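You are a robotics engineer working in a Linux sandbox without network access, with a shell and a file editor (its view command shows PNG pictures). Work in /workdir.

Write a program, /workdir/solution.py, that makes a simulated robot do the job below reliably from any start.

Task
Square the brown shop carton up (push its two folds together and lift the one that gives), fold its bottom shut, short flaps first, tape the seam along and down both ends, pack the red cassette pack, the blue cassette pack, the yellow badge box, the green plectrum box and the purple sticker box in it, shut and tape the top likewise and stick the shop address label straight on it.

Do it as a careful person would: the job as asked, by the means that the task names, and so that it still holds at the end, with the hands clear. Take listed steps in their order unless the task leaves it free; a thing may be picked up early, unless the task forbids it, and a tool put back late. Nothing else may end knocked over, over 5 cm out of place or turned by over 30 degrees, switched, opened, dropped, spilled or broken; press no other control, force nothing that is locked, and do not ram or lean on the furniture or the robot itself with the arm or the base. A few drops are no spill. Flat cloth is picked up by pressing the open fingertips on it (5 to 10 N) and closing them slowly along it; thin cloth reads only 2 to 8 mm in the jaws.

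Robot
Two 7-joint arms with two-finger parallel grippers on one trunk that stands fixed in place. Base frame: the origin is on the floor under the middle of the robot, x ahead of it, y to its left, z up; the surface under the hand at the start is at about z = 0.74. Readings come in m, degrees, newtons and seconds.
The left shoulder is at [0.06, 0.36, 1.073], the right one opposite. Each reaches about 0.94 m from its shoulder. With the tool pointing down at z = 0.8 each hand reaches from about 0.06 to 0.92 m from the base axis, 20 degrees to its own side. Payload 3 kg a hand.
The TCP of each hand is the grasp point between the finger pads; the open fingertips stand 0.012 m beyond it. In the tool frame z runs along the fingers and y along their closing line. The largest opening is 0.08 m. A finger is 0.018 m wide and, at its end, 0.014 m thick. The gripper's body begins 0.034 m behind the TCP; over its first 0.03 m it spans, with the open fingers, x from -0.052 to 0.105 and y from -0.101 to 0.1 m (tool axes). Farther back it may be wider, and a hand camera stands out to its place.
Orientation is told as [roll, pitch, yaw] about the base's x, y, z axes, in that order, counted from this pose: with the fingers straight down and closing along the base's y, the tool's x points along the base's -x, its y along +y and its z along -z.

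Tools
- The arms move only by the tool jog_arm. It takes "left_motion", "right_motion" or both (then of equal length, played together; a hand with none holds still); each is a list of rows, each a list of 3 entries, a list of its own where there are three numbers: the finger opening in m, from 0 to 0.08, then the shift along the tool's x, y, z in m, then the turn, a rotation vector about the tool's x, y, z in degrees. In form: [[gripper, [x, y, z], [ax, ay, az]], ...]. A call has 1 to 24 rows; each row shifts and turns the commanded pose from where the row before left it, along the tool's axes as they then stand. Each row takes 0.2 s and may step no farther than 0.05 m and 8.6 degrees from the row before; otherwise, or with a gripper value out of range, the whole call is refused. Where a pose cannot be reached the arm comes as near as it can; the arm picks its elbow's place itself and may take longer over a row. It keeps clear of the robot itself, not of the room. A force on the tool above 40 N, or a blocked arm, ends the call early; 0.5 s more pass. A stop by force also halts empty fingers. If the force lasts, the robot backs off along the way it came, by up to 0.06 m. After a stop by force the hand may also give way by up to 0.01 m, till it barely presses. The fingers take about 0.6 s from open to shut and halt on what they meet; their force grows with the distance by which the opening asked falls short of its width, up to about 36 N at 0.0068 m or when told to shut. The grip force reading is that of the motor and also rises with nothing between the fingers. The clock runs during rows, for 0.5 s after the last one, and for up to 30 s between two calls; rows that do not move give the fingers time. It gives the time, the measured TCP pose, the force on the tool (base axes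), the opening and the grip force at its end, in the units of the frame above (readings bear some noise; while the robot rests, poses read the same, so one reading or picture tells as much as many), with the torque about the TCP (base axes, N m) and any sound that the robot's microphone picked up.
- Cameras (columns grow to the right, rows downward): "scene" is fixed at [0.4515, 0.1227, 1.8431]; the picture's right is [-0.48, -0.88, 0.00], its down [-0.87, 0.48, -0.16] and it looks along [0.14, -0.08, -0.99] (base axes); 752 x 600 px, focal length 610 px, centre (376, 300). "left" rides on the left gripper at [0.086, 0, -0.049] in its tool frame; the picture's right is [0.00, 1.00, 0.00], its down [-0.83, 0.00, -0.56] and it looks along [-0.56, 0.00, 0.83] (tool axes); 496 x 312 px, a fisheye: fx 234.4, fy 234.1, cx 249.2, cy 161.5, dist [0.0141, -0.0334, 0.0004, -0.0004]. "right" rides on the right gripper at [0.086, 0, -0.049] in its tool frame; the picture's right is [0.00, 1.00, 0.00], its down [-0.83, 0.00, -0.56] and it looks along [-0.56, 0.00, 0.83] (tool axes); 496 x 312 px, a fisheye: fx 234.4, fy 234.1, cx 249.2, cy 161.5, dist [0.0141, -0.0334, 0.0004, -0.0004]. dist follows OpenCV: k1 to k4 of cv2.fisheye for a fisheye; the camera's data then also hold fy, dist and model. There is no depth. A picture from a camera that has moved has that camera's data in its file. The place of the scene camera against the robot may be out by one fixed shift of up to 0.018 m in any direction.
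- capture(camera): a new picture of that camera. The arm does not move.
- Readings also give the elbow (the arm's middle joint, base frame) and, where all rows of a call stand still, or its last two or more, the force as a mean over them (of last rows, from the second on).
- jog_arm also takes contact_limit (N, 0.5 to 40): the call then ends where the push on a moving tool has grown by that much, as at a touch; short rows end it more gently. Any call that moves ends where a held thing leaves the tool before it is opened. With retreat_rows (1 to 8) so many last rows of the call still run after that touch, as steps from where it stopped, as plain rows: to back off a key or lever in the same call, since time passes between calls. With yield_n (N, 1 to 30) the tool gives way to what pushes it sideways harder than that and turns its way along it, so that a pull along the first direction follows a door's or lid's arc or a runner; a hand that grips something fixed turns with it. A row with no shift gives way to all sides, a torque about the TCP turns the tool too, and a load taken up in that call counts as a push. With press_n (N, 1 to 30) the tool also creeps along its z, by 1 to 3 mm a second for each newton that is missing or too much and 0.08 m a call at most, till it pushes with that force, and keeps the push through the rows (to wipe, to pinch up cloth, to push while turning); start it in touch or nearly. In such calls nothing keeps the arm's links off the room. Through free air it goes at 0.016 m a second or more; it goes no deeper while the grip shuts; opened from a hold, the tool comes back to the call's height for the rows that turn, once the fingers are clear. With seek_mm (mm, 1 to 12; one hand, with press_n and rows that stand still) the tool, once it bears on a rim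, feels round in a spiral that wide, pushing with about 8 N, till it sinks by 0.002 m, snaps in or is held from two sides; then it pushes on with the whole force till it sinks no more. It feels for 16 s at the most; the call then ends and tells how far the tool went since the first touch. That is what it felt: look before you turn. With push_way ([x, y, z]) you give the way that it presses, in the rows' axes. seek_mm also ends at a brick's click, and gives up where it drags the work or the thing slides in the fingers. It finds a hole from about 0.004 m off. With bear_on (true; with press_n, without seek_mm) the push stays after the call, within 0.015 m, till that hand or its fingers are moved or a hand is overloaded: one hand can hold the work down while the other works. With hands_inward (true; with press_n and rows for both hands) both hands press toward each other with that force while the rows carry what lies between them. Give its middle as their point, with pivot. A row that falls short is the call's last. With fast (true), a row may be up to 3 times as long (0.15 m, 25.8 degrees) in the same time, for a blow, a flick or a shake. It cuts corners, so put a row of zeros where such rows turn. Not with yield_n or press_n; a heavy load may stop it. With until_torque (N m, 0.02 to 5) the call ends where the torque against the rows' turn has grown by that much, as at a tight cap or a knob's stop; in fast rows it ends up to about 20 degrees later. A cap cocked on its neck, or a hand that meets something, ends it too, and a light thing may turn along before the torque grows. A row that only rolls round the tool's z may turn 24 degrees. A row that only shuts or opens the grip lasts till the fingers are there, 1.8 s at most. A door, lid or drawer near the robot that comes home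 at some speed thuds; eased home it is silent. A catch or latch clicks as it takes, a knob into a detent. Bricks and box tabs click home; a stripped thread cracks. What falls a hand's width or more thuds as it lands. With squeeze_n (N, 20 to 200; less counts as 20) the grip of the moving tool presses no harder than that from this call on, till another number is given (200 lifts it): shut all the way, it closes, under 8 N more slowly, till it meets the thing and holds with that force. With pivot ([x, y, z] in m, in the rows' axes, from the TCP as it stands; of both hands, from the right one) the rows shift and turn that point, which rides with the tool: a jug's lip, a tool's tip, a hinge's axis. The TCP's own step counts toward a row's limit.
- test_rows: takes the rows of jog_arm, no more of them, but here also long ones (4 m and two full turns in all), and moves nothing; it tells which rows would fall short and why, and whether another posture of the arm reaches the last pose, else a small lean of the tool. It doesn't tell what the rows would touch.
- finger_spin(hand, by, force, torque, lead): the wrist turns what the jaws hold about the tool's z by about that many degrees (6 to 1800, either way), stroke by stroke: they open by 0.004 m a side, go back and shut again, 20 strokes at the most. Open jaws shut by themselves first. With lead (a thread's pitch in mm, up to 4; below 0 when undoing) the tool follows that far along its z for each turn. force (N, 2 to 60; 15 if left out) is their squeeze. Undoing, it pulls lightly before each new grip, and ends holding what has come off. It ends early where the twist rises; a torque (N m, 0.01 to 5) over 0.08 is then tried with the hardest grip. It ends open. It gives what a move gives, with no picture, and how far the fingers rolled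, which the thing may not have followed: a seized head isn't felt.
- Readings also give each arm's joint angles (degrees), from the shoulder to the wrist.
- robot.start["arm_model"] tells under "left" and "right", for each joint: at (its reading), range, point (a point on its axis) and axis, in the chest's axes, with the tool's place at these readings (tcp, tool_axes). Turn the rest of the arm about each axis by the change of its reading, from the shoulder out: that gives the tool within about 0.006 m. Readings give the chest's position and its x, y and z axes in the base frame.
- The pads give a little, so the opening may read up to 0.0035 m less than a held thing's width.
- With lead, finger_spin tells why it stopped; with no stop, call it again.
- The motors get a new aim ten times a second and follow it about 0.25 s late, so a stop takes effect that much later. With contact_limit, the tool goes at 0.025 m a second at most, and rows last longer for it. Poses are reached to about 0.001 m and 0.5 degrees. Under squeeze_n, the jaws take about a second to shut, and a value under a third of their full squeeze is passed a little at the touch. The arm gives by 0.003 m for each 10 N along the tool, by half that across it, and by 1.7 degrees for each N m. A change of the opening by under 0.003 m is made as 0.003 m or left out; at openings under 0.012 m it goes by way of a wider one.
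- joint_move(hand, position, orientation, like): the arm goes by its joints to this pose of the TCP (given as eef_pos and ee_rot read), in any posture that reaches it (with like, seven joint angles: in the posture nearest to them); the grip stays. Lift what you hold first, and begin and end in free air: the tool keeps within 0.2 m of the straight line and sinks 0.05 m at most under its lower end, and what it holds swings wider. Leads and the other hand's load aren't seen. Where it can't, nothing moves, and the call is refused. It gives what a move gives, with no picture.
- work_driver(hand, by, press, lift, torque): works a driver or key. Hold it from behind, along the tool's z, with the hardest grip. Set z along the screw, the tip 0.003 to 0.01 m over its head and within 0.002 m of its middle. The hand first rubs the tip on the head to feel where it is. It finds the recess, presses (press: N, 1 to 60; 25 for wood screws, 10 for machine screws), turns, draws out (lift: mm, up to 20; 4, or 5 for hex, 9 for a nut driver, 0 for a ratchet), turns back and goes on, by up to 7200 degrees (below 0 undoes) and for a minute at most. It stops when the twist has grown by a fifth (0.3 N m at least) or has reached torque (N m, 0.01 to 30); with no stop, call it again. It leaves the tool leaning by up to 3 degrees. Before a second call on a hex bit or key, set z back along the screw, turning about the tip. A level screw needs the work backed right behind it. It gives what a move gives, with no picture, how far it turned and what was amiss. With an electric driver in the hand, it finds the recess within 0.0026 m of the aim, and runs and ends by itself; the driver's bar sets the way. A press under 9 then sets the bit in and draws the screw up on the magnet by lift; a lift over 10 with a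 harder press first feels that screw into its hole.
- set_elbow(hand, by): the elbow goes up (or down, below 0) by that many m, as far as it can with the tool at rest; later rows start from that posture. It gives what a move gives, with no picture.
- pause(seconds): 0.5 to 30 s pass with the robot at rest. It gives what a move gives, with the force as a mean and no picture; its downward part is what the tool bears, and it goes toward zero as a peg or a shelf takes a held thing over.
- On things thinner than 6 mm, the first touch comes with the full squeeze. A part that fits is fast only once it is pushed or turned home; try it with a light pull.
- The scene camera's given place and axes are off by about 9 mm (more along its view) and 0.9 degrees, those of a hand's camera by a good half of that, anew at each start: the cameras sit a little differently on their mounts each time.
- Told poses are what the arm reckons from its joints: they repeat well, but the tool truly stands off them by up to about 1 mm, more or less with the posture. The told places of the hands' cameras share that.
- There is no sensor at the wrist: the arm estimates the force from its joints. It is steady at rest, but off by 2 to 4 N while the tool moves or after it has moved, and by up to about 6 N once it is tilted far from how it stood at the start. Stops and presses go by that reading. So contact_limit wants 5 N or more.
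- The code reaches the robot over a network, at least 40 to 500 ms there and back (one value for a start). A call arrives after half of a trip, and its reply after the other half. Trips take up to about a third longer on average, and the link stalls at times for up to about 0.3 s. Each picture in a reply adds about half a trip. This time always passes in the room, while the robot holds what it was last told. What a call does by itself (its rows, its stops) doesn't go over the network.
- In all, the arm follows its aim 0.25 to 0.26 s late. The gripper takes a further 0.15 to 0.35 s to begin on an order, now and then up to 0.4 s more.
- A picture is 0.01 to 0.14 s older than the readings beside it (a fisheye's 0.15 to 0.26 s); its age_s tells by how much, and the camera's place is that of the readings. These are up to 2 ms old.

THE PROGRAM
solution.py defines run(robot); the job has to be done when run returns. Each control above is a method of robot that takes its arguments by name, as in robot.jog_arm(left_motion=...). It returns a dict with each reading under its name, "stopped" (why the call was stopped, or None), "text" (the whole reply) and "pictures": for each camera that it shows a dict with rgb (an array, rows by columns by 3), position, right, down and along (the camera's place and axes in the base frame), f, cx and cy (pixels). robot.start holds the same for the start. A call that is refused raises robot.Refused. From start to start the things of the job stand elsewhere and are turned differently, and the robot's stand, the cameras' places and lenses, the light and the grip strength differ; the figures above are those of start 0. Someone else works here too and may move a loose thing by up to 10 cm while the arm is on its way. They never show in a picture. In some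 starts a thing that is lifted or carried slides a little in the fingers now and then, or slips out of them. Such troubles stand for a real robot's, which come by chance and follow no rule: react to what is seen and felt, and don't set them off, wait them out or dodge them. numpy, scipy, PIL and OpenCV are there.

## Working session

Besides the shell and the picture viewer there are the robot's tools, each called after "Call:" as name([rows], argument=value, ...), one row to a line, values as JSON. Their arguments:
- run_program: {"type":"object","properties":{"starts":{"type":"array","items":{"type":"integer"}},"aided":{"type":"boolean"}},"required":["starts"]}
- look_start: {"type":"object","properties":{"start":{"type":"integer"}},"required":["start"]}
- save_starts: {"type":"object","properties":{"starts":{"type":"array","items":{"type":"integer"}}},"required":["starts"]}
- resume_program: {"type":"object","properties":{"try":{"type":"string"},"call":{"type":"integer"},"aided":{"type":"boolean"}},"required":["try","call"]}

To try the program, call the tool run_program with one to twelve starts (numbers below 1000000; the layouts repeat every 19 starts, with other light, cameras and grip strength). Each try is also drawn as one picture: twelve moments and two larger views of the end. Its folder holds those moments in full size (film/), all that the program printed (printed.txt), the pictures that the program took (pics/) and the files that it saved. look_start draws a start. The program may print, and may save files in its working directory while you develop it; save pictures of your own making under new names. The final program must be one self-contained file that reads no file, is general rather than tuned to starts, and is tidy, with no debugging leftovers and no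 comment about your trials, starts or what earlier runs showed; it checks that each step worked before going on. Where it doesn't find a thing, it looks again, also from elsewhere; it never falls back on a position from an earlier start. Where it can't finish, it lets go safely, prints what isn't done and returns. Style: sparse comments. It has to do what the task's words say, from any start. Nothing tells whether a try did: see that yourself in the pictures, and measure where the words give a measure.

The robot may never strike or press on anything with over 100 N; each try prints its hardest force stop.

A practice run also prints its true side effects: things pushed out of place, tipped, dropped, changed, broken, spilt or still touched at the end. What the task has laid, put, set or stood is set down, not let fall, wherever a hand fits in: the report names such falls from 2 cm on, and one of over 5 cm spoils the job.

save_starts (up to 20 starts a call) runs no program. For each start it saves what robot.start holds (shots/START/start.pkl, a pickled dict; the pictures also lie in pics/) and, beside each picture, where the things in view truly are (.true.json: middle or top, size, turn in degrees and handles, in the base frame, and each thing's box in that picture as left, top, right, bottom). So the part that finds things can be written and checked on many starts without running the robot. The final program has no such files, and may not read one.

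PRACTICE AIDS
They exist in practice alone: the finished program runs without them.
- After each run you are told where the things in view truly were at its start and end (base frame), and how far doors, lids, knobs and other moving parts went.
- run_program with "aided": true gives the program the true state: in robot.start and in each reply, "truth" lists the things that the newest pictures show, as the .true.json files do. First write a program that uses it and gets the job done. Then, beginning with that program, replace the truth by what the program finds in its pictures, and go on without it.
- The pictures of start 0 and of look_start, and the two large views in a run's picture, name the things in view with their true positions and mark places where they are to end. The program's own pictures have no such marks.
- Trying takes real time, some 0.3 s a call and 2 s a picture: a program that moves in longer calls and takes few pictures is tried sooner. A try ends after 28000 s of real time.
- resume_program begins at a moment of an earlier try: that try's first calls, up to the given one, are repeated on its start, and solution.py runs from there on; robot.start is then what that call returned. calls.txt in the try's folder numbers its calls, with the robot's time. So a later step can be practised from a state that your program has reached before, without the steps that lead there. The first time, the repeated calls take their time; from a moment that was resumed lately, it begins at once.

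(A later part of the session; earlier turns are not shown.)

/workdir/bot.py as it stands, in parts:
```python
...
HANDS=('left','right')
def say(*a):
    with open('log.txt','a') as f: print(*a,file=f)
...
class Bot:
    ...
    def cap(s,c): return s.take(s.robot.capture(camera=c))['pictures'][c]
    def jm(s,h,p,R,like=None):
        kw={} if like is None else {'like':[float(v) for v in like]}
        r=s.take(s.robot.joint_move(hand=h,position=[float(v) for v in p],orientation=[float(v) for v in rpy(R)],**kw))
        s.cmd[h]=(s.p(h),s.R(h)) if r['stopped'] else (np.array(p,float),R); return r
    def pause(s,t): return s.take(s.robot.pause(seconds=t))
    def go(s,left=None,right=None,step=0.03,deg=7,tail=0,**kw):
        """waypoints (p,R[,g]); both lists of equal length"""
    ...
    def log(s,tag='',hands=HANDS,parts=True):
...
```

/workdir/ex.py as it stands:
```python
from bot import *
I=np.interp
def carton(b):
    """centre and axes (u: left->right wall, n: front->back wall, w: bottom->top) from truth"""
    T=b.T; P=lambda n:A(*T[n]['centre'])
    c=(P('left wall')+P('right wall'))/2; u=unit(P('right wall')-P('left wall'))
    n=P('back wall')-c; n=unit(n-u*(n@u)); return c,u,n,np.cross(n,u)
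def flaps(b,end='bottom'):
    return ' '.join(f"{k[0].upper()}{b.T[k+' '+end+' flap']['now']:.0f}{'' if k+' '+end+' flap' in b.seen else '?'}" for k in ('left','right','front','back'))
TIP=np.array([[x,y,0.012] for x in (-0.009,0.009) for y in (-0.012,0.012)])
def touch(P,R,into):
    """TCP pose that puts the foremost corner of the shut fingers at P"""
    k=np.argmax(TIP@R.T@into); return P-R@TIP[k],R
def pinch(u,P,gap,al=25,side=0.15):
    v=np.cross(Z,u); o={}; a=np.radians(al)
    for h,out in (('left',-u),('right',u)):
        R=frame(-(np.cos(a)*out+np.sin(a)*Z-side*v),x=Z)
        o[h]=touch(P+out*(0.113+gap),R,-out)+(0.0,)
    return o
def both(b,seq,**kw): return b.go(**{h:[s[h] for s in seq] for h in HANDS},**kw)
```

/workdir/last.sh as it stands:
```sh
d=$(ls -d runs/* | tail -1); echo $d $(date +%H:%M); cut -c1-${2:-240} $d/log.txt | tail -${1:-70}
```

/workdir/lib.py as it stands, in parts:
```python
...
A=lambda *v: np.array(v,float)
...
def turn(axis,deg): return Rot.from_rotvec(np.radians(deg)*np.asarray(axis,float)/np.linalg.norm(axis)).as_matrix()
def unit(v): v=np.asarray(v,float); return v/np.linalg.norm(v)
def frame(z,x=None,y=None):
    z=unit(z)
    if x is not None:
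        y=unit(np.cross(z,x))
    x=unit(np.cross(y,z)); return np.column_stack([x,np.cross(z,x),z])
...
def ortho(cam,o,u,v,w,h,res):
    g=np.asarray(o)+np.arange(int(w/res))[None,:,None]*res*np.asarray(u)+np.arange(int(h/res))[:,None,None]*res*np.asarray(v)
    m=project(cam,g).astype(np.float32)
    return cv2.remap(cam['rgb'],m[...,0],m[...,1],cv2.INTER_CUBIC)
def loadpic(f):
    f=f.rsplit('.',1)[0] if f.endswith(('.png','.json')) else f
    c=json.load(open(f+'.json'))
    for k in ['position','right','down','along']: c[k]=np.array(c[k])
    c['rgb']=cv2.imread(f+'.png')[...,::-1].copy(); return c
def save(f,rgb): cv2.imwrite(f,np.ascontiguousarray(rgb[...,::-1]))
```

Call:
run_program(starts=[17])

```text
start 17: the program ran to its end; ended at 30 s after 14 calls; force stops 0; side effects: none; picture: runs/023_start17/film.png
truly, at the start (base frame, m): brown shop carton middle [0.472, 0.066, 0.742], turned -92.0 degrees; red cassette pack middle [0.381, 0.33, 0.775], turned -93.0 degrees; brown shop carton inside top [0.43, 0.068, 0.823], turned -92.0 degrees; blue cassette pack middle [0.549, 0.438, 0.775], turned 129.0 degrees; yellow badge box middle [0.57, 0.323, 0.757], turned 136.0 degrees; green plectrum box middle [0.79, -0.01, 0.753], turned 125.0 degrees; purple sticker box middle [0.768, -0.171, 0.755], turned -30.0 degrees; shop address label middle [0.677, 0.302, 0.815], turned -74.0 degrees; brown shop carton back top flap middle [0.555, -0.097, 0.751], turned to 0.0 degrees (shut 90.0, open 0.0); brown shop carton back wall middle [0.466, -0.094, 0.751], turned to 178.0 degrees (shut 90.0, open 0.0); brown shop carton right top flap middle [0.55, -0.127, 0.745], turned to -0.0 degrees (shut 90.0, open 0.0); brown shop carton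 right wall middle [0.465, -0.124, 0.745], turned to 2.0 degrees (shut 90.0, open 0.0); brown shop carton front top flap middle [0.561, 0.063, 0.742], turned to 0.0 degrees (shut 90.0, open 0.0); brown shop carton left top flap middle [0.558, 0.093, 0.748], turned to 0.0 degrees (shut 90.0, open 0.0); brown shop carton left wall middle [0.473, 0.096, 0.748], turned to 2.0 degrees (shut 90.0, open 0.0); brown shop carton back bottom flap middle [0.377, -0.09, 0.751], turned to 0.0 degrees (shut 90.0, open 0.0)
truly, at the end (base frame, m): red cassette pack middle [0.381, 0.33, 0.775], turned -93.0 degrees; brown shop carton inside top [0.43, 0.068, 0.823], turned -92.0 degrees; blue cassette pack middle [0.549, 0.438, 0.775], turned 129.0 degrees; yellow badge box middle [0.57, 0.323, 0.757], turned 136.0 degrees; green plectrum box middle [0.79, -0.01, 0.753], turned 125.0 degrees; purple sticker box middle [0.768, -0.171, 0.755], turned -30.0 degrees; shop address label middle [0.677, 0.302, 0.815], turned -74.0 degrees; brown shop carton left wall middle [0.473, 0.096, 0.748], turned to 2.0 degrees (shut 90.0, open 0.0); brown shop carton left top flap middle [0.558, 0.093, 0.748], turned to 0.0 degrees (shut 90.0, open 0.0); brown shop carton front top flap middle [0.561, 0.063, 0.742], turned to 0.0 degrees (shut 90.0, open 0.0); brown shop carton left bottom flap middle [0.388, 0.099, 0.748], turned to 0.0 degrees (shut 90.0, open 0.0); brown shop carton front bottom flap middle [0.383, 0.069, 0.742], turned to 0.0 degrees (shut 90.0, open 0.0); brown shop carton back wall middle [0.466, -0.094, 0.751], turned to 178.0 degrees (shut 90.0, open 0.0); brown shop carton back top flap middle [0.555, -0.097, 0.751], turned to 0.0 degrees (shut 90.0, open 0.0); brown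 shop carton right wall middle [0.465, -0.124, 0.745], turned to 2.0 degrees (shut 90.0, open 0.0); brown shop carton right top flap middle [0.55, -0.127, 0.745], turned to -0.0 degrees (shut 90.0, open 0.0)
truly, parts that move: brown shop carton back top flap turns from 90 (shut) to 0 (open) degrees: 0 at the start, 0 to 0 on the way, 0 at the end; brown shop carton back wall turns from 90 (shut) to 0 (open) degrees: 178 at the start, 178 to 178 on the way, 178 at the end; brown shop carton right top flap turns from 90 (shut) to 0 (open) degrees: -0 at the start, -0 to -0 on the way, -0 at the end; brown shop carton right wall turns from 90 (shut) to 0 (open) degrees: 2 at the start, 2 to 2 on the way, 2 at the end; brown shop carton front top flap turns from 90 (shut) to 0 (open) degrees: 0 at the start, 0 to 0 on the way, 0 at the end; brown shop carton left top flap turns from 90 (shut) to 0 (open) degrees: 0 at the start, 0 to 0 on the way, 0 at the end; brown shop carton left wall turns from 90 (shut) to 0 (open) degrees: 2 at the start, 2 to 2 on the way, 2 at the end; brown shop carton back bottom flap turns from 90 (shut) to 0 (open) degrees: 0 at the start, 0 to 0 on the way, 0 at the end
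```

```bash
cd /workdir; ./last.sh; cat > /tmp/h.py <<'E'
import sys; sys.path.insert(0,'/workdir')
from lib import *
import glob
d=sorted(glob.glob('runs/*'))[-1]
out=[]
for i,f in enumerate(sorted(glob.glob(d+'/pics/*left.png'))[1:]):
    c=loadpic(f); res=0.0006
    o=A(0.5+0.15,-0.08,1.13+0.25) if i<4 else A(0.65,0.01-0.08,1.17+0.18)
    im=ortho(c,o,-X,-Z,0.3,0.3,res)
    for k in range(0,16):
        p=int((0.01+0.02*k)/res); 
        if p<500: im[::6,p]=(0,255,255); im[p,::6]=(0,255,255)
    out.append(im)
while len(out)<6: out.append(out[0]*0)
save('v/a.png',np.vstack([np.hstack(out[:3]),np.hstack(out[3:])]))
E
python /tmp/h.py
```

```text
runs/023_start17 22:54
[0.4997, -0.0805, 1.1295] [0.0, -0.1, 0.0]
[0.5001, -0.0802, 1.1295] [0.1, 0.0, 90.0]
[0.5001, -0.0802, 1.1296] [0.1, 0.0, 90.0]
[0.5, -0.0798, 1.1297] [0.1, 0.0, -89.8]
[0.4996, -0.0307, 1.1689] [-116.7, 90.0, 153.1]
```

View /workdir/v/a.png

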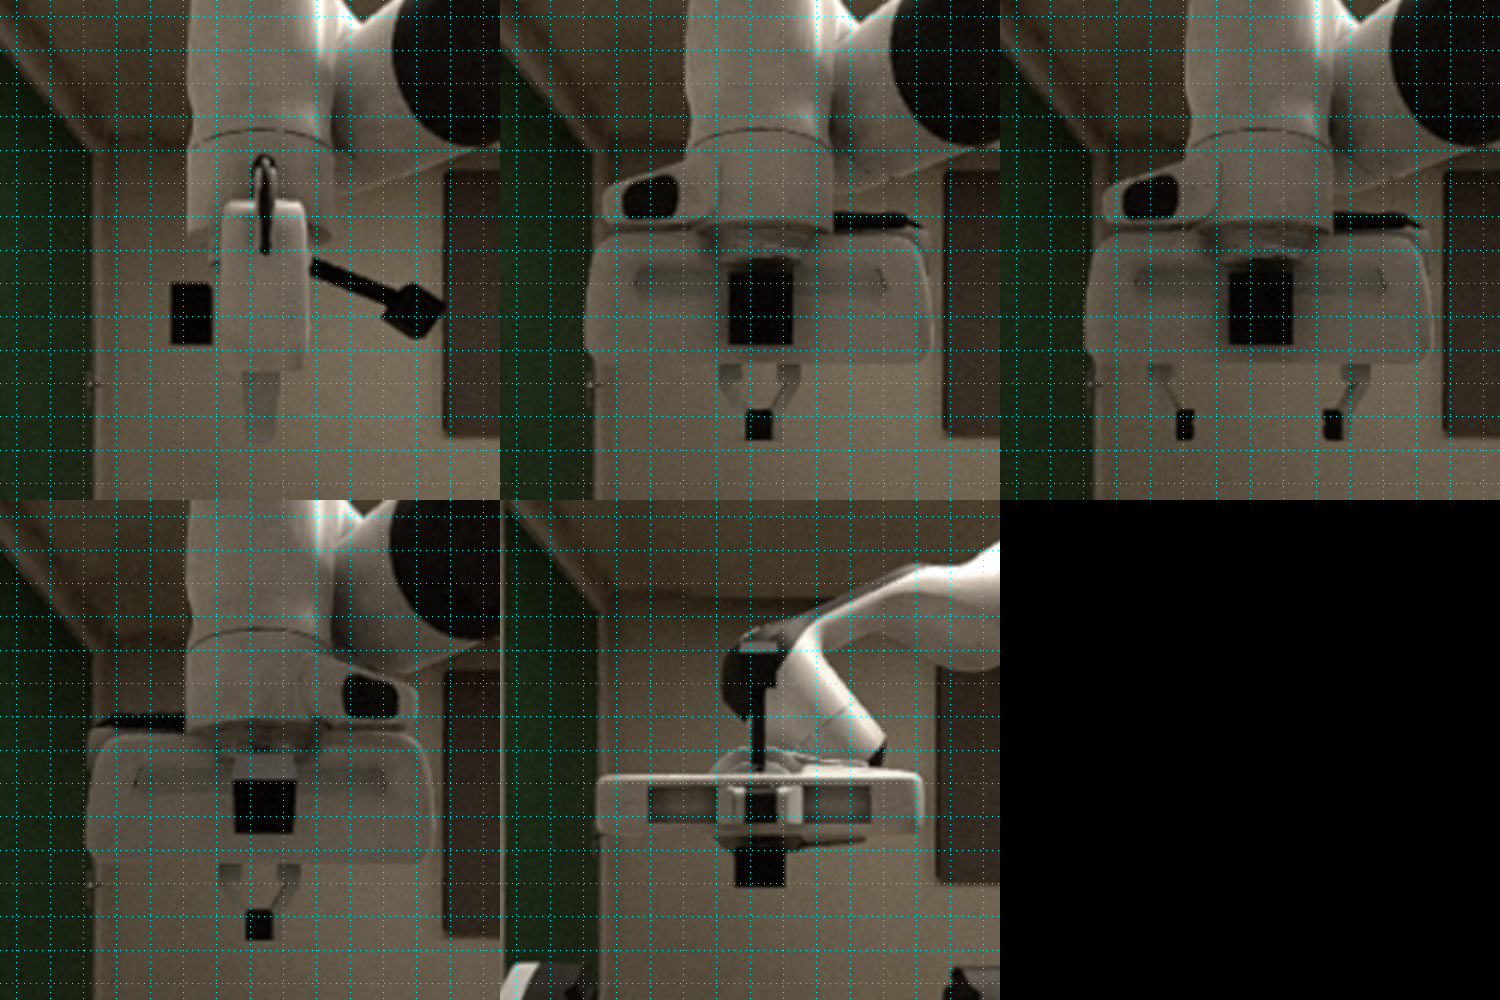

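```bash
cd /workdir
cat > solution.py <<'E'
import sys; sys.path.insert(0,'/workdir')
from ex import *
def run(robot):
    b=Bot(robot)
    c,u,n,w=carton(b); u[2]=0; u=unit(u); v=np.cross(Z,u); c[2]=0.869
    def push(h,phi,r,rho=45,lift=0.0):
        out=u if h=='right' else -u; a=np.radians(phi); q=np.radians(rho)
        R=frame(-(np.sin(q)*out+np.cos(q)*Z),x=-v); nn=out*np.cos(a)+Z*np.sin(a)
        P=c+0.11*out+0.044*Z+r*(Z*np.cos(a)-out*np.sin(a))+(0.003+lift)*nn
        p,R=touch(P,R,-nn); p=p+v*(0.027-(p-c)@v)
        return p,R,0.0
    two=lambda *a,**k:{h:push(h,*a,**k) for h in HANDS}
    H=two(0,0.05,lift=0.04)
    for h in HANDS: b.jm(h,H[h][0]+0.05*Z,H[h][1])
    both(b,[H,two(0,0.05,lift=0.005)]); b.cap('left'); b.cap('right'); say(flaps(b))
    rr=lambda x:I(x,[0,90],[0.05,0.032])
    for top in [20,40,60,90,105]:
        both(b,[two(x,rr(x)) for x in np.linspace(0,top,8)],step=0.008,tail=2); b.log(f'at{top}',parts=False); say('   ',flaps(b),np.round(carton(b)[0],3))
        both(b,[two(x,rr(x),lift=0.004) for x in np.linspace(top,0,8)],step=0.008,tail=2); say('   rest',flaps(b))
    b.pause(20); say('   rest',flaps(b)); b.cap('left')
E
```

```text
(no output)
```

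Call:
resume_program(try="022_start17", call=68, aided=true)

```text
start 17: the program ran to its end; ended at 176 s after 17 calls; force stops 0; side effects: none; picture: runs/024_start17/film.png
truly, at the start (base frame, m): brown shop carton middle [0.472, 0.066, 0.742], turned -92.0 degrees; red cassette pack middle [0.381, 0.33, 0.775], turned -93.0 degrees; brown shop carton inside top [0.43, 0.068, 0.823], turned -92.0 degrees; blue cassette pack middle [0.549, 0.438, 0.775], turned 129.0 degrees; yellow badge box middle [0.57, 0.323, 0.757], turned 136.0 degrees; green plectrum box middle [0.79, -0.01, 0.753], turned 125.0 degrees; purple sticker box middle [0.768, -0.171, 0.755], turned -30.0 degrees; shop address label middle [0.677, 0.302, 0.815], turned -74.0 degrees; brown shop carton back top flap middle [0.555, -0.097, 0.751], turned to 0.0 degrees (shut 90.0, open 0.0); brown shop carton back wall middle [0.466, -0.094, 0.751], turned to 178.0 degrees (shut 90.0, open 0.0); brown shop carton right top flap middle [0.55, -0.127, 0.745], turned to -0.0 degrees (shut 90.0, open 0.0); brown shop carton right wall middle [0.465, -0.124, 0.745], turned to 2.0 degrees (shut 90.0, open 0.0); brown shop carton front top flap middle [0.561, 0.063, 0.742], turned to 0.0 degrees (shut 90.0, open 0.0); brown shop carton left top flap middle [0.558, 0.093, 0.748], turned to 0.0 degrees (shut 90.0, open 0.0); brown shop carton left wall middle [0.473, 0.096, 0.748], turned to 2.0 degrees (shut 90.0, open 0.0); brown shop carton back bottom flap middle [0.377, -0.09, 0.751], turned to 0.0 degrees (shut 90.0, open 0.0)
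truly, at the end (base frame, m): brown shop carton middle [0.387, -0.074, 0.869], turned -90.0 degrees; red cassette pack middle [0.381, 0.33, 0.775], turned -93.0 degrees; blue cassette pack middle [0.549, 0.438, 0.775], turned 129.0 degrees; yellow badge box middle [0.57, 0.323, 0.757], turned 136.0 degrees; green plectrum box middle [0.79, -0.01, 0.753], turned 125.0 degrees; purple sticker box middle [0.768, -0.171, 0.755], turned -30.0 degrees; shop address label middle [0.677, 0.302, 0.815], turned -74.0 degrees; brown shop carton right bottom flap middle [0.469, -0.156, 0.938], turned to 51.8 degrees (shut 90.0, open 0.0); brown shop carton left bottom flap middle [0.469, 0.004, 0.939], turned to 51.5 degrees (shut 90.0, open 0.0); brown shop carton right wall middle [0.468, -0.188, 0.869], turned to 88.6 degrees (shut 90.0, open 0.0); brown shop carton left wall middle [0.47, 0.035, 0.869], turned to 88.6 degrees (shut 90.0, open 0.0); brown shop carton back bottom flap middle [0.551, -0.079, 0.958], turned to -0.1 degrees (shut 90.0, open 0.0); brown shop carton front bottom flap middle [0.387, -0.074, 0.958], turned to 0.0 degrees (shut 90.0, open 0.0); brown shop carton right top flap middle [0.468, -0.188, 0.784], turned to 0.0 degrees (shut 90.0, open 0.0); brown shop carton left top flap middle [0.47, 0.035, 0.784], turned to 0.0 degrees (shut 90.0, open 0.0); brown shop carton back top flap middle [0.55, -0.079, 0.78], turned to 0.5 degrees (shut 90.0, open 0.0)
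truly, parts that move: brown shop carton back top flap turns from 90 (shut) to 0 (open) degrees: 0 at the start, -0.3 to 1.2 on the way, 0.5 at the end; brown shop carton back wall turns from 90 (shut) to 0 (open) degrees: 178 at the start, 88.6 to 178 on the way, 91.4 at the end; brown shop carton right top flap turns from 90 (shut) to 0 (open) degrees: -0 at the start, -0 to -0 on the way, 0 at the end; brown shop carton right wall turns from 90 (shut) to 0 (open) degrees: 2 at the start, 2 to 91.4 on the way, 88.6 at the end; brown shop carton front top flap turns from 90 (shut) to 0 (open) degrees: 0 at the start, 0 to 1.5 on the way, 0.9 at the end; brown shop carton left top flap turns from 90 (shut) to 0 (open) degrees: 0 at the start, 0 to 0 on the way, 0 at the end; brown shop carton left wall turns from 90 (shut) to 0 (open) degrees: 2 at the start, 2 to 91.4 on the way, 88.6 at the end; brown shop carton back bottom flap turns from 90 (shut) to 0 (open) degrees: 0 at the start, -0.1 to 0 on the way, -0.1 at the end
```

```bash
cd /workdir; ./last.sh 30 200; tail -2 runs/022_start17/calls.txt
```

```text
runs/024_start17 22:57
L0 R0 F0 B0
125.7 at20 |L 498,39,960 F-2,4,8 w0 |R 491,-192,960 F1,-4,9 w0
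    L18 R19 F0 B0 [ 0.467 -0.075  0.869]
   rest L6 R6 F0 B0
130.9 at40 |L 497,26,949 F-2,2,9 w0 |R 492,-180,950 F1,-1,7 w0
    L39 R37 F0 B0 [ 0.468 -0.075  0.869]
   rest L17 R16 F0 B0
136.5 at60 |L 497,4,952 F-4,7,5 w0 |R 493,-158,953 F1,-6,4 w0
    L56 R57 F0 B0 [ 0.469 -0.077  0.869]
   rest L26 R27 F0 B0
143.3 at90 |L 496,-1,935 F-1,-5,9 w0 |R 491,-153,934 F-0,6,6 w0
    L86 R87 F0 B0 [ 0.468 -0.076  0.869]
   rest L43 R44 F0 B0
151.3 at105 |L 496,-1,926 F-0,-6,6 w0 |R 492,-153,926 F-0,5,6 w0
    L100 R101 F0 B0 [ 0.468 -0.077  0.869]
   rest L52 R52 F0 B-0
   rest L52 R52 F0 B-0
67 115.0 s jog_arm
68 115.1 s capture
```

```bash
cd /workdir
tail -1 runs/024_start17/calls.txt
cat > solution.py <<'E'
import sys; sys.path.insert(0,'/workdir')
from ex import *
def run(robot):
    b=Bot(robot)
    c,u,n,w=carton(b); u[2]=0; u=unit(u); v=np.cross(Z,u); c[2]=0.869
    b.go(left=(b.p('left')-0.05*u+0.08*Z,None),right=(b.p('right')+0.08*u+0.08*Z,None))
    q=np.radians(20); RL=frame(-(np.sin(q)*v+np.cos(q)*Z),x=-v)
    hold=lambda h:(c-0.004*v+(0.047+h)*Z-RL@A(-0.009,0,0.012)-0.009*np.cos(q)*-v,RL,0.08)
    def push(phi,r,lift=0.0,side=-1):
        out=side*v; a=np.radians(phi); d=unit(u-v)
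        R=frame(-(0.64*d+0.77*Z),x=-d); nn=out*np.cos(a)+Z*np.sin(a)
        P=c+0.08*out+0.048*Z+r*(Z*np.cos(a)-out*np.sin(a))+(0.003+lift)*nn+0.08*u
        return touch(P,R,-nn)+(0.0,)
    b.go(left=hold(0.12)); b.go(left=hold(0.06)); b.cap('left')
    for h in [0.045,0.03,0.015]:
        b.go(left=hold(h),step=0.006,tail=1); b.log(f'h{h}',['left'],False); say('  ',flaps(b))
    p=push(0,0.06,0.02); b.go(right=(p[0]+0.1*u,p[1],0.0)); b.go(right=p); b.cap('right'); b.cap('scene'); say(b.r['right_joint angles'])
    for a in [0,10,20,30,40,55,70]:
        b.go(right=push(a,0.06),step=0.005,tail=1); b.log(f'a{a}',parts=False); say('  ',flaps(b),np.round(carton(b)[0],3))
    b.cap('right'); b.cap('left')
    b.go(left=hold(0.12),step=0.01); b.cap('left'); say('  ',flaps(b),np.round(carton(b)[0],3))
    b.go(right=[push(a,0.06) for a in (80,90)],step=0.005,tail=1); b.log('a90',parts=False); say('  ',flaps(b),np.round(carton(b)[0],3)); b.cap('left')
    b.go(right=[push(a,0.06,0.002) for a in (80,70,60,50,40,30)],step=0.005,tail=1); b.cap('left'); say('  ',flaps(b),np.round(carton(b)[0],3))
E
```

```text
85 176.2 s capture
```

Call:
resume_program(try="024_start17", call=85, aided=true)

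```text
start 17: the program crashed; ended at 191 s after 8 calls; force stops 0; side effects: shop carton left bottom is still touched; shop carton right bottom is still touched; picture: runs/025_start17/film.png
truly, at the start (base frame, m): brown shop carton middle [0.472, 0.066, 0.742], turned -92.0 degrees; red cassette pack middle [0.381, 0.33, 0.775], turned -93.0 degrees; brown shop carton inside top [0.43, 0.068, 0.823], turned -92.0 degrees; blue cassette pack middle [0.549, 0.438, 0.775], turned 129.0 degrees; yellow badge box middle [0.57, 0.323, 0.757], turned 136.0 degrees; green plectrum box middle [0.79, -0.01, 0.753], turned 125.0 degrees; purple sticker box middle [0.768, -0.171, 0.755], turned -30.0 degrees; shop address label middle [0.677, 0.302, 0.815], turned -74.0 degrees; brown shop carton back top flap middle [0.555, -0.097, 0.751], turned to 0.0 degrees (shut 90.0, open 0.0); brown shop carton back wall middle [0.466, -0.094, 0.751], turned to 178.0 degrees (shut 90.0, open 0.0); brown shop carton right top flap middle [0.55, -0.127, 0.745], turned to -0.0 degrees (shut 90.0, open 0.0); brown shop carton right wall middle [0.465, -0.124, 0.745], turned to 2.0 degrees (shut 90.0, open 0.0); brown shop carton front top flap middle [0.561, 0.063, 0.742], turned to 0.0 degrees (shut 90.0, open 0.0); brown shop carton left top flap middle [0.558, 0.093, 0.748], turned to 0.0 degrees (shut 90.0, open 0.0); brown shop carton left wall middle [0.473, 0.096, 0.748], turned to 2.0 degrees (shut 90.0, open 0.0); brown shop carton back bottom flap middle [0.377, -0.09, 0.751], turned to 0.0 degrees (shut 90.0, open 0.0)
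truly, at the end (base frame, m): brown shop carton middle [0.387, -0.06, 0.869], turned -91.0 degrees; red cassette pack middle [0.381, 0.33, 0.775], turned -93.0 degrees; brown shop carton inside top [0.469, -0.061, 0.911], turned -91.0 degrees; blue cassette pack middle [0.549, 0.438, 0.775], turned 129.0 degrees; yellow badge box middle [0.57, 0.323, 0.757], turned 136.0 degrees; green plectrum box middle [0.79, -0.01, 0.753], turned 125.0 degrees; purple sticker box middle [0.768, -0.171, 0.755], turned -30.0 degrees; shop address label middle [0.677, 0.302, 0.815], turned -74.0 degrees; brown shop carton right bottom flap middle [0.469, -0.137, 0.924], turned to 74.2 degrees (shut 90.0, open 0.0); brown shop carton back bottom flap middle [0.551, -0.069, 0.958], turned to -0.1 degrees (shut 90.0, open 0.0); brown shop carton front bottom flap middle [0.387, -0.06, 0.958], turned to -0.1 degrees (shut 90.0, open 0.0); brown shop carton left bottom flap middle [0.469, 0.008, 0.922], turned to 77.8 degrees (shut 90.0, open 0.0); brown shop carton back wall middle [0.551, -0.069, 0.869], turned to 92.2 degrees (shut 90.0, open 0.0); brown shop carton right wall middle [0.467, -0.176, 0.869], turned to 87.8 degrees (shut 90.0, open 0.0); brown shop carton left wall middle [0.471, 0.047, 0.869], turned to 87.8 degrees (shut 90.0, open 0.0); brown shop carton back top flap middle [0.55, -0.069, 0.78], turned to 0.9 degrees (shut 90.0, open 0.0)
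truly, parts that move: brown shop carton back top flap turns from 90 (shut) to 0 (open) degrees: 0 at the start, -0.3 to 1.2 on the way, 0.9 at the end; brown shop carton back wall turns from 90 (shut) to 0 (open) degrees: 178 at the start, 90.6 to 178 on the way, 92.2 at the end; brown shop carton right top flap turns from 90 (shut) to 0 (open) degrees: -0 at the start, -0 to -0 on the way, 0 at the end; brown shop carton right wall turns from 90 (shut) to 0 (open) degrees: 2 at the start, 2 to 89.4 on the way, 87.8 at the end; brown shop carton front top flap turns from 90 (shut) to 0 (open) degrees: 0 at the start, 0 to 0.9 on the way, 0.7 at the end; brown shop carton left top flap turns from 90 (shut) to 0 (open) degrees: 0 at the start, 0 to 0 on the way, 0 at the end; brown shop carton left wall turns from 90 (shut) to 0 (open) degrees: 2 at the start, 2 to 89.4 on the way, 87.8 at the end; brown shop carton back bottom flap turns from 90 (shut) to 0 (open) degrees: 0 at the start, -0.1 to 0 on the way, -0.1 at the end
Traceback (most recent call last):
  File "solution.py", line 17, in run
    p=push(0,0.06,0.02); b.go(right=(p[0]+0.1*u,p[1],0.0)); b.go(right=p); b.cap('right'); b.cap('scene'); say(b.r['right_joint angles'])
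                         ~~~~^^^^^^^^^^^^^^^^^^^^^^^^^^^^^
  File "/workdir/bot.py", line 64, in go
    if s.strict and e>0.012 and 'press_n' not in kw: s.log('abort'); say(s.r[h+'_joint angles']); raise Abort()
                                                                                                  ^^^^^^^^^^^^^
bot.Abort
```

```bash
cd /workdir; ./last.sh 30 200
```

```text
runs/025_start17 23:01
182.4 h0.045 |L 470,-76,977 F-1,-0,4 w79
   L53 R53 F0 B-0
183.8 h0.03 |L 469,-76,961 F-2,-3,4 w80
   L66 R64 F0 B-0
185.2 h0.015 |L 469,-76,947 F-1,-3,5 w79
   L77 R74 F-0 B-0
   off right 0.0489 ['right hand out of reach, approached as far as the arm can: row 13 (row 13: joint 4 at its end (1 is at the shoulder); short by 0.004 m and 3.0 degrees)']
191.2 abort |L 469,-76,947 F0,-1,1 w80 |R 389,-268,1000 F0,-1,1 w0 | BB-0 BT1 BW92 FB-0 FT1 LB78 LW88 RB74 RW88 in[0.469, -0.061, 0.911] -91.0 right hand out of reach, approached as far as the arm can
[-33.4, -53.0, 39.6, 173.8, 89.8, 65.0, 40.9]
```

```bash
cd /workdir; python - <<'E'
s=open('solution.py').read()
s=s.replace("d=unit(u-v)","d=unit(u-0.25*v)").replace("frame(-(0.64*d+0.77*Z),x=-d)","frame(-(0.77*d+0.64*Z),x=d)").replace("+0.08*u\n","+0.09*u\n")
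s=s.replace("    p=push(0,0.06,0.02);","    c,u,n,w=carton(b); u[2]=0; u=unit(u); v=np.cross(Z,u); c[2]=0.869\n    p=push(0,0.06,0.02);")
s=s.replace("b.go(right=(p[0]+0.1*u,p[1],0.0));","b.jm('right',p[0]+0.06*u+0.02*Z,p[1]);")
s=s.replace("b.go(left=hold(0.12),step=0.01)","b.go(left=(b.cmd['left'][0]+0.1*Z,None),step=0.01)")
s=s.replace("[0.045,0.03,0.015]","[0.045,0.03]")
open('solution.py','w').write(s)
E
```

```text
(no output)
```

Call:
resume_program(try="024_start17", call=85, aided=true)

```text
start 17: the program crashed; ended at 176 s after 0 calls; force stops 0; side effects: none; picture: runs/026_start17/film.png
truly, at the start (base frame, m): brown shop carton middle [0.472, 0.066, 0.742], turned -92.0 degrees; red cassette pack middle [0.381, 0.33, 0.775], turned -93.0 degrees; brown shop carton inside top [0.43, 0.068, 0.823], turned -92.0 degrees; blue cassette pack middle [0.549, 0.438, 0.775], turned 129.0 degrees; yellow badge box middle [0.57, 0.323, 0.757], turned 136.0 degrees; green plectrum box middle [0.79, -0.01, 0.753], turned 125.0 degrees; purple sticker box middle [0.768, -0.171, 0.755], turned -30.0 degrees; shop address label middle [0.677, 0.302, 0.815], turned -74.0 degrees; brown shop carton back top flap middle [0.555, -0.097, 0.751], turned to 0.0 degrees (shut 90.0, open 0.0); brown shop carton back wall middle [0.466, -0.094, 0.751], turned to 178.0 degrees (shut 90.0, open 0.0); brown shop carton right top flap middle [0.55, -0.127, 0.745], turned to -0.0 degrees (shut 90.0, open 0.0); brown shop carton right wall middle [0.465, -0.124, 0.745], turned to 2.0 degrees (shut 90.0, open 0.0); brown shop carton front top flap middle [0.561, 0.063, 0.742], turned to 0.0 degrees (shut 90.0, open 0.0); brown shop carton left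 top flap middle [0.558, 0.093, 0.748], turned to 0.0 degrees (shut 90.0, open 0.0); brown shop carton left wall middle [0.473, 0.096, 0.748], turned to 2.0 degrees (shut 90.0, open 0.0); brown shop carton back bottom flap middle [0.377, -0.09, 0.751], turned to 0.0 degrees (shut 90.0, open 0.0)
truly, at the end (base frame, m): brown shop carton middle [0.387, -0.074, 0.869], turned -90.0 degrees; red cassette pack middle [0.381, 0.33, 0.775], turned -93.0 degrees; blue cassette pack middle [0.549, 0.438, 0.775], turned 129.0 degrees; yellow badge box middle [0.57, 0.323, 0.757], turned 136.0 degrees; green plectrum box middle [0.79, -0.01, 0.753], turned 125.0 degrees; purple sticker box middle [0.768, -0.171, 0.755], turned -30.0 degrees; shop address label middle [0.677, 0.302, 0.815], turned -74.0 degrees; brown shop carton right bottom flap middle [0.469, -0.156, 0.938], turned to 51.8 degrees (shut 90.0, open 0.0); brown shop carton left bottom flap middle [0.469, 0.004, 0.939], turned to 51.5 degrees (shut 90.0, open 0.0); brown shop carton right wall middle [0.468, -0.188, 0.869], turned to 88.6 degrees (shut 90.0, open 0.0); brown shop carton left wall middle [0.47, 0.035, 0.869], turned to 88.6 degrees (shut 90.0, open 0.0); brown shop carton back bottom flap middle [0.551, -0.079, 0.958], turned to -0.1 degrees (shut 90.0, open 0.0); brown shop carton front bottom flap middle [0.387, -0.074, 0.958], turned to 0.0 degrees (shut 90.0, open 0.0); brown shop carton right top flap middle [0.468, -0.188, 0.784], turned to 0.0 degrees (shut 90.0, open 0.0); brown shop carton left top flap middle [0.47, 0.035, 0.784], turned to 0.0 degrees (shut 90.0, open 0.0); brown shop carton back top flap middle [0.55, -0.079, 0.78], turned to 0.5 degrees (shut 90.0, open 0.0)
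truly, parts that move: brown shop carton back top flap turns from 90 (shut) to 0 (open) degrees: 0 at the start, 0 to 0.5 on the way, 0.5 at the end; brown shop carton back wall turns from 90 (shut) to 0 (open) degrees: 178 at the start, 178 to 178 on the way, 178 at the end; brown shop carton right top flap turns from 90 (shut) to 0 (open) degrees: -0 at the start, -0 to -0 on the way, 0 at the end; brown shop carton right wall turns from 90 (shut) to 0 (open) degrees: 2 at the start, 2 to 88.6 on the way, 88.6 at the end; brown shop carton front top flap turns from 90 (shut) to 0 (open) degrees: 0 at the start, 0 to 0 on the way, 0 at the end; brown shop carton left top flap turns from 90 (shut) to 0 (open) degrees: 0 at the start, 0 to 0 on the way, 0 at the end; brown shop carton left wall turns from 90 (shut) to 0 (open) degrees: 2 at the start, 2 to 88.6 on the way, 88.6 at the end; brown shop carton back bottom flap turns from 90 (shut) to 0 (open) degrees: 0 at the start, -0.1 to 0 on the way, -0.1 at the end
Traceback (most recent call last):
  File "solution.py", line 5, in run
    c,u,n,w=carton(b); u[2]=0; u=unit(u); v=np.cross(Z,u); c[2]=0.869
            ~~~~~~^^^
  File "/workdir/ex.py", line 7, in carton
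    n=P('back wall')-c; n=unit(n-u*(n@u)); return c,u,n,np.cross(n,u)
      ~^^^^^^^^^^^^^
  File "/workdir/ex.py", line 5, in <lambda>
    T=b.T; P=lambda n:A(*T[n]['centre'])
                         ~^^^
KeyError: 'back wall'
```

```bash
cd /workdir; ./last.sh 30 200
```

```text
runs/026_start17 23:02cut: runs/026_start17/log.txt: No such file or directory
```

```bash
cd /workdir; python - <<'E'
s=open('ex.py').read()
s=s.replace("    n=P('back wall')-c; n=unit(n-u*(n@u)); return c,u,n,np.cross(n,u)","    w=-unit(T['left wall']['axis']); w=unit(w-u*(w@u)); return c,u,np.cross(u,w),w")
s=s.replace("    T=b.T; P=","    if not {'left wall','right wall'}<=b.seen: b.cap('scene')\n    T=b.T; P=")
s=s.replace("""f"{k[0].upper()}{b.T[k+' '+end+' flap']['now']:.0f}""","""f"{k[0].upper()}{b.T.get(k+' '+end+' flap',{'now':-99})['now']:.0f}""")
open('ex.py','w').write(s)
E
```

```text
(no output)
```

Call:
resume_program(try="024_start17", call=85, aided=true)

```text
start 17: the program ran to its end; ended at 212 s after 27 calls; force stops 0; side effects: none; picture: runs/027_start17/film.png
truly, at the start (base frame, m): brown shop carton middle [0.472, 0.066, 0.742], turned -92.0 degrees; red cassette pack middle [0.381, 0.33, 0.775], turned -93.0 degrees; brown shop carton inside top [0.43, 0.068, 0.823], turned -92.0 degrees; blue cassette pack middle [0.549, 0.438, 0.775], turned 129.0 degrees; yellow badge box middle [0.57, 0.323, 0.757], turned 136.0 degrees; green plectrum box middle [0.79, -0.01, 0.753], turned 125.0 degrees; purple sticker box middle [0.768, -0.171, 0.755], turned -30.0 degrees; shop address label middle [0.677, 0.302, 0.815], turned -74.0 degrees; brown shop carton back top flap middle [0.555, -0.097, 0.751], turned to 0.0 degrees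 (shut 90.0, open 0.0); brown shop carton back wall middle [0.466, -0.094, 0.751], turned to 178.0 degrees (shut 90.0, open 0.0); brown shop carton right top flap middle [0.55, -0.127, 0.745], turned to -0.0 degrees (shut 90.0, open 0.0); brown shop carton right wall middle [0.465, -0.124, 0.745], turned to 2.0 degrees (shut 90.0, open 0.0); brown shop carton front top flap middle [0.561, 0.063, 0.742], turned to 0.0 degrees (shut 90.0, open 0.0); brown shop carton left top flap middle [0.558, 0.093, 0.748], turned to 0.0 degrees (shut 90.0, open 0.0); brown shop carton left wall middle [0.473, 0.096, 0.748], turned to 2.0 degrees (shut 90.0, open 0.0); brown shop carton back bottom flap middle [0.377, -0.09, 0.751], turned to 0.0 degrees (shut 90.0, open 0.0)
truly, at the end (base frame, m): brown shop carton middle [0.444, -0.073, 0.869], turned -69.0 degrees; red cassette pack middle [0.381, 0.33, 0.775], turned -93.0 degrees; brown shop carton inside top [0.52, -0.044, 0.911], turned -69.0 degrees; blue cassette pack middle [0.549, 0.438, 0.775], turned 129.0 degrees; yellow badge box middle [0.57, 0.323, 0.757], turned 136.0 degrees; green plectrum box middle [0.79, -0.01, 0.753], turned 125.0 degrees; purple sticker box middle [0.768, -0.171, 0.755], turned -30.0 degrees; shop address label middle [0.677, 0.302, 0.815], turned -74.0 degrees; brown shop carton front bottom flap middle [0.444, -0.073, 0.958], turned to 1.1 degrees (shut 90.0, open 0.0); brown shop carton right bottom flap middle [0.551, -0.121, 0.938], turned to 51.7 degrees (shut 90.0, open 0.0); brown shop carton left bottom flap middle [0.491, 0.028, 0.939], turned to 51.4 degrees (shut 90.0, open 0.0); brown shop carton back bottom flap middle [0.599, -0.02, 0.958], turned to -0.1 degrees (shut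 90.0, open 0.0); brown shop carton right wall middle [0.561, -0.151, 0.869], turned to 87.7 degrees (shut 90.0, open 0.0); brown shop carton front top flap middle [0.443, -0.074, 0.78], turned to -1.1 degrees (shut 90.0, open 0.0); brown shop carton left wall middle [0.481, 0.058, 0.869], turned to 87.7 degrees (shut 90.0, open 0.0); brown shop carton back wall middle [0.598, -0.02, 0.869], turned to 92.3 degrees (shut 90.0, open 0.0)
truly, parts that move: brown shop carton back top flap turns from 90 (shut) to 0 (open) degrees: 0 at the start, 0 to 0.9 on the way, 0.9 at the end; brown shop carton back wall turns from 90 (shut) to 0 (open) degrees: 178 at the start, 91.4 to 178 on the way, 92.3 at the end; brown shop carton right top flap turns from 90 (shut) to 0 (open) degrees: -0 at the start, -0 to -0 on the way, 0 at the end; brown shop carton right wall turns from 90 (shut) to 0 (open) degrees: 2 at the start, 2 to 88.6 on the way, 87.7 at the end; brown shop carton front top flap turns from 90 (shut) to 0 (open) degrees: 0 at the start, -1.1 to 0.9 on the way, -1.1 at the end; brown shop carton left top flap turns from 90 (shut) to 0 (open) degrees: 0 at the start, 0 to 0 on the way, 0 at the end; brown shop carton left wall turns from 90 (shut) to 0 (open) degrees: 2 at the start, 2 to 88.6 on the way, 87.7 at the end; brown shop carton back bottom flap turns from 90 (shut) to 0 (open) degrees: 0 at the start, -0.1 to 0 on the way, -0.1 at the end
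```

```bash
cd /workdir; ./last.sh 30 200
```

```text
runs/027_start17 23:03
183.2 h0.045 |L 469,-76,977 F0,-2,3 w80
   L53 R53 F0 B-0
184.6 h0.03 |L 468,-76,962 F-1,-3,2 w80
   L66 R64 F0 B-0
[85.9, -34.4, -89.2, 157.4, -131.1, -20.1, 53.3]
191.2 a0 |L 469,-76,962 F1,-2,0 w80 |R 369,-171,978 F-0,-1,1 w0
   L66 R64 F0 B-0 [ 0.47  -0.069  0.869]
192.6 a10 |L 468,-76,962 F1,-2,1 w80 |R 379,-171,978 F-2,-2,1 w0
   L66 R63 F1 B-0 [ 0.476 -0.066  0.869]
194.4 a20 |L 469,-75,963 F3,0,4 w80 |R 392,-161,990 F-2,-3,0 w0
   L66 R63 F1 B-0 [ 0.482 -0.064  0.87 ]
195.8 a30 |L 468,-76,962 F1,-1,3 w80 |R 402,-160,986 F-2,-1,5 w0
   L66 R61 F2 B-0 [ 0.486 -0.06   0.869]
197.2 a40 |L 468,-76,961 F-1,-1,-0 w80 |R 411,-160,980 F-0,1,2 w0
   L52 R61 F2 B-0 [ 0.492 -0.057  0.869]
198.8 a55 |L 468,-76,962 F-1,1,1 w80 |R 422,-161,968 F-0,-1,2 w0
   L52 R60 F2 B-0 [ 0.5   -0.053  0.869]
200.4 a70 |L 468,-76,962 F-1,0,1 w80 |R 430,-161,955 F-1,-0,2 w0
   L51 R60 F2 B-0 [ 0.504 -0.049  0.869]
   L51 R52 F2 B-0 [ 0.504 -0.05   0.869]
206.1 a90 |L 469,-76,1061 F-0,-1,-1 w80 |R 457,-168,935 F0,0,2 w0
   L51 R52 F1 B-0 [ 0.518 -0.046  0.869]
   L51 R52 F1 B-0 [ 0.521 -0.046  0.869]
```

```bash
cd /workdir; cat >> ex.py <<'E'
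def side_hand(out,al,e=None,ro=0):
    """pointing inward along -out, al below level, camera up, the finger on side e raised by roll ro"""
    a=np.radians(al); R=frame(-(np.cos(a)*out+np.sin(a)*Z),x=Z)
    if ro: R=turn(np.cross(e,R[:,0])*1.0,ro)@R
    return R
def finger(R,w,f):
    """tip corners, from the TCP, of the finger on side f"""
    s=np.sign(R[:,1]@f)
    return np.array([R@A(x,s*(w/2+y),0.012) for x in (-0.009,0.009) for y in (0,0.0135)])
E
cat > solution.py <<'E'
import sys; sys.path.insert(0,'/workdir')
from ex import *
def run(robot):
    b=Bot(robot)
    c,u,n,w=carton(b); u[2]=0; u=unit(u); v=np.cross(Z,u); c[2]=0.869
    e=-v
    def strad(h,phi,r,w=0.08,lift=0.0,back=0.0):
        out=u if h=='right' else -u; a=np.radians(phi); R=side_hand(out,17,e,25); nn=out*np.cos(a)+Z*np.sin(a)
        P=c+0.11*out+0.044*Z+r*(Z*np.cos(a)-out*np.sin(a))+(0.003+lift)*nn
        K=finger(R,w,-e); k=K[np.argmin(K@nn)]; p=P-k
        p=p+e*(0.026-(p+K.mean(0)-c)@e)
        return p+back*out,R,w
    two=lambda *a,**k:{h:strad(h,*a,**k) for h in HANDS}
    st=lambda t:(b.log(t,parts=False),say('   ',flaps(b),np.round(carton(b)[0],3),np.round(carton(b)[1],2)))
    both(b,[two(0,0.045,lift=0.05),two(0,0.045,lift=0.004)]); b.cap('left'); b.cap('right'); st('ready')
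    rr=lambda x:I(x,[0,90],[0.045,0.022])
    for a0,a1 in [(0,45),(45,75),(75,93)]:
        both(b,[two(x,rr(x)) for x in np.linspace(a0,a1,5)],step=0.006,tail=2); st(f'at{a1}')
    b.cap('left')
    for w in np.arange(0.072,0.022,-0.008):
        both(b,[two(93,0.022,w=w)],tail=2); st(f'w{w:.3f}')
    b.cap('left'); b.cap('scene')
    for bk in [0.015,0.03,0.045,0.07]:
        both(b,[two(93,0.022,w=w,back=bk,lift=0.003)],step=0.005); st(f'back{bk}')
    b.cap('left')
E
```

```text
(no output)
```

Call:
resume_program(try="022_start17", call=68, aided=true)

```text
start 17: the program ran to its end; ended at 140 s after 21 calls; force stops 0; side effects: none; picture: runs/028_start17/film.png
truly, at the start (base frame, m): brown shop carton middle [0.472, 0.066, 0.742], turned -92.0 degrees; red cassette pack middle [0.381, 0.33, 0.775], turned -93.0 degrees; brown shop carton inside top [0.43, 0.068, 0.823], turned -92.0 degrees; blue cassette pack middle [0.549, 0.438, 0.775], turned 129.0 degrees; yellow badge box middle [0.57, 0.323, 0.757], turned 136.0 degrees; green plectrum box middle [0.79, -0.01, 0.753], turned 125.0 degrees; purple sticker box middle [0.768, -0.171, 0.755], turned -30.0 degrees; shop address label middle [0.677, 0.302, 0.815], turned -74.0 degrees; brown shop carton back top flap middle [0.555, -0.097, 0.751], turned to 0.0 degrees (shut 90.0, open 0.0); brown shop carton back wall middle [0.466, -0.094, 0.751], turned to 178.0 degrees (shut 90.0, open 0.0); brown shop carton right top flap middle [0.55, -0.127, 0.745], turned to -0.0 degrees (shut 90.0, open 0.0); brown shop carton right wall middle [0.465, -0.124, 0.745], turned to 2.0 degrees (shut 90.0, open 0.0); brown shop carton front top flap middle [0.561, 0.063, 0.742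], turned to 0.0 degrees (shut 90.0, open 0.0); brown shop carton left top flap middle [0.558, 0.093, 0.748], turned to 0.0 degrees (shut 90.0, open 0.0); brown shop carton left wall middle [0.473, 0.096, 0.748], turned to 2.0 degrees (shut 90.0, open 0.0); brown shop carton back bottom flap middle [0.377, -0.09, 0.751], turned to 0.0 degrees (shut 90.0, open 0.0)
truly, at the end (base frame, m): brown shop carton middle [0.403, -0.035, 0.869], turned -100.0 degrees; blue cassette pack middle [0.549, 0.438, 0.775], turned 129.0 degrees; yellow badge box middle [0.57, 0.323, 0.757], turned 136.0 degrees; green plectrum box middle [0.79, -0.01, 0.753], turned 125.0 degrees; purple sticker box middle [0.768, -0.171, 0.755], turned -30.0 degrees; shop address label middle [0.677, 0.302, 0.815], turned -74.0 degrees; brown shop carton left bottom flap middle [0.497, 0.03, 0.939], turned to 51.1 degrees (shut 90.0, open 0.0); brown shop carton left wall middle [0.503, 0.061, 0.869], turned to 89.7 degrees (shut 90.0, open 0.0); brown shop carton right wall middle [0.464, -0.159, 0.869], turned to 89.7 degrees (shut 90.0, open 0.0); brown shop carton right bottom flap middle [0.469, -0.13, 0.941], turned to 46.2 degrees (shut 90.0, open 0.0); brown shop carton front bottom flap middle [0.405, -0.035, 0.958], turned to 3.6 degrees (shut 90.0, open 0.0); brown shop carton left top flap middle [0.503, 0.061, 0.784], turned to -0.0 degrees (shut 90.0, open 0.0); brown shop carton right top flap middle [0.464, -0.159, 0.784], turned to 0.0 degrees (shut 90.0, open 0.0); brown shop carton front top flap middle [0.402, -0.035, 0.78], turned to -1.0 degrees (shut 90.0, open 0.0); brown shop carton back bottom flap middle [0.564, -0.063, 0.958], turned to 0.0 degrees (shut 90.0, open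 0.0); brown shop carton back wall middle [0.564, -0.063, 0.869], turned to 90.3 degrees (shut 90.0, open 0.0)
truly, parts that move: brown shop carton back top flap turns from 90 (shut) to 0 (open) degrees: 0 at the start, 0 to 0 on the way, 0 at the end; brown shop carton back wall turns from 90 (shut) to 0 (open) degrees: 178 at the start, 90.2 to 178 on the way, 90.3 at the end; brown shop carton right top flap turns from 90 (shut) to 0 (open) degrees: -0 at the start, -0 to -0 on the way, 0 at the end; brown shop carton right wall turns from 90 (shut) to 0 (open) degrees: 2 at the start, 2 to 89.8 on the way, 89.7 at the end; brown shop carton front top flap turns from 90 (shut) to 0 (open) degrees: 0 at the start, -9.4 to 1 on the way, -1 at the end; brown shop carton left top flap turns from 90 (shut) to 0 (open) degrees: 0 at the start, 0 to 0 on the way, -0 at the end; brown shop carton left wall turns from 90 (shut) to 0 (open) degrees: 2 at the start, 2 to 89.8 on the way, 89.7 at the end; brown shop carton back bottom flap turns from 90 (shut) to 0 (open) degrees: 0 at the start, 0 to 0 on the way, 0 at the end
```

```bash
cd /workdir; ./last.sh 40 200
```

```text
runs/028_start17 23:05
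118.2 ready |L 402,52,970 F-4,1,1 w80 |R 396,-200,970 F1,-2,2 w80
    L0 R0 F0 B0 [ 0.467 -0.076  0.869] [-0.03 -1.    0.  ]
121.7 at45 |L 404,22,971 F-4,12,2 w80 |R 398,-170,972 F2,-11,1 w80
    L42 R44 F0 B0 [ 0.464 -0.076  0.874] [-0.04 -1.    0.  ]
123.7 at75 |L 403,16,958 F-4,6,9 w80 |R 397,-163,959 F2,-3,10 w79
    L63 R63 F0 B0 [ 0.467 -0.076  0.869] [-0.04 -1.    0.  ]
125.7 at93 |L 402,14,951 F-3,-4,11 w79 |R 397,-161,952 F2,4,10 w79
    L79 R79 F0 B0 [ 0.466 -0.076  0.869] [-0.04 -1.    0.  ]
127.0 w0.072 |L 405,15,949 F-5,-4,12 w71 |R 400,-162,949 F2,4,9 w71
    L79 R80 F0 B0 [ 0.466 -0.076  0.869] [-0.03 -1.    0.  ]
128.2 w0.064 |L 408,15,947 F-6,-1,10 w63 |R 404,-163,947 F4,5,7 w64
    L81 R82 F0 B0 [ 0.466 -0.076  0.869] [-0.03 -1.    0.  ]
129.4 w0.056 |L 412,16,946 F-6,-3,9 w56 |R 407,-164,946 F1,4,9 w56
    L80 R82 F7 B0 [ 0.466 -0.076  0.869] [-0.03 -1.    0.  ]
130.6 w0.048 |L 416,16,944 F-4,-1,12 w49 |R 411,-164,944 F2,4,11 w49
    L81 R81 F15 B0 [ 0.466 -0.076  0.869] [-0.03 -1.    0.  ]
131.8 w0.040 |L 420,17,943 F-4,-2,10 w41 |R 414,-165,943 F2,3,11 w41
    L81 R81 F17 B0 [ 0.474 -0.076  0.869] [-0.03 -1.    0.  ]
133.0 w0.032 |L 424,17,941 F-5,0,10 w32 |R 418,-166,942 F-0,1,13 w34
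    L81 R79 F15 B0 [ 0.484 -0.077  0.869] [-0.04 -1.    0.  ]
134.2 w0.024 |L 427,18,940 F-5,-2,12 w26 |R 422,-167,940 F0,1,11 w25
    L80 R80 F15 B0 [ 0.491 -0.076  0.868] [-0.03 -1.    0.  ]
135.7 back0.015 |L 428,33,941 F-5,-0,8 w25 |R 421,-182,940 F1,-1,2 w24
    L76 R60 F6 B0 [ 0.497 -0.07   0.869] [-0.03 -1.    0.  ]
136.9 back0.03 |L 428,48,941 F-6,0,5 w24 |R 421,-198,940 F0,-0,1 w24
    L74 R54 F5 B0 [ 0.498 -0.06   0.876] [-0.02 -1.    0.07]
138.1 back0.045 |L 428,64,941 F-4,0,5 w24 |R 420,-213,940 F1,-1,2 w24
    L70 R51 F5 B0 [ 0.498 -0.05   0.883] [-0.03 -0.99  0.14]
139.7 back0.07 |L 429,89,940 F-4,2,3 w24 |R 420,-238,940 F1,1,2 w24
    L51 R46 F4 B0 [ 0.484 -0.049  0.869] [-0.17 -0.98  0.  ]
```

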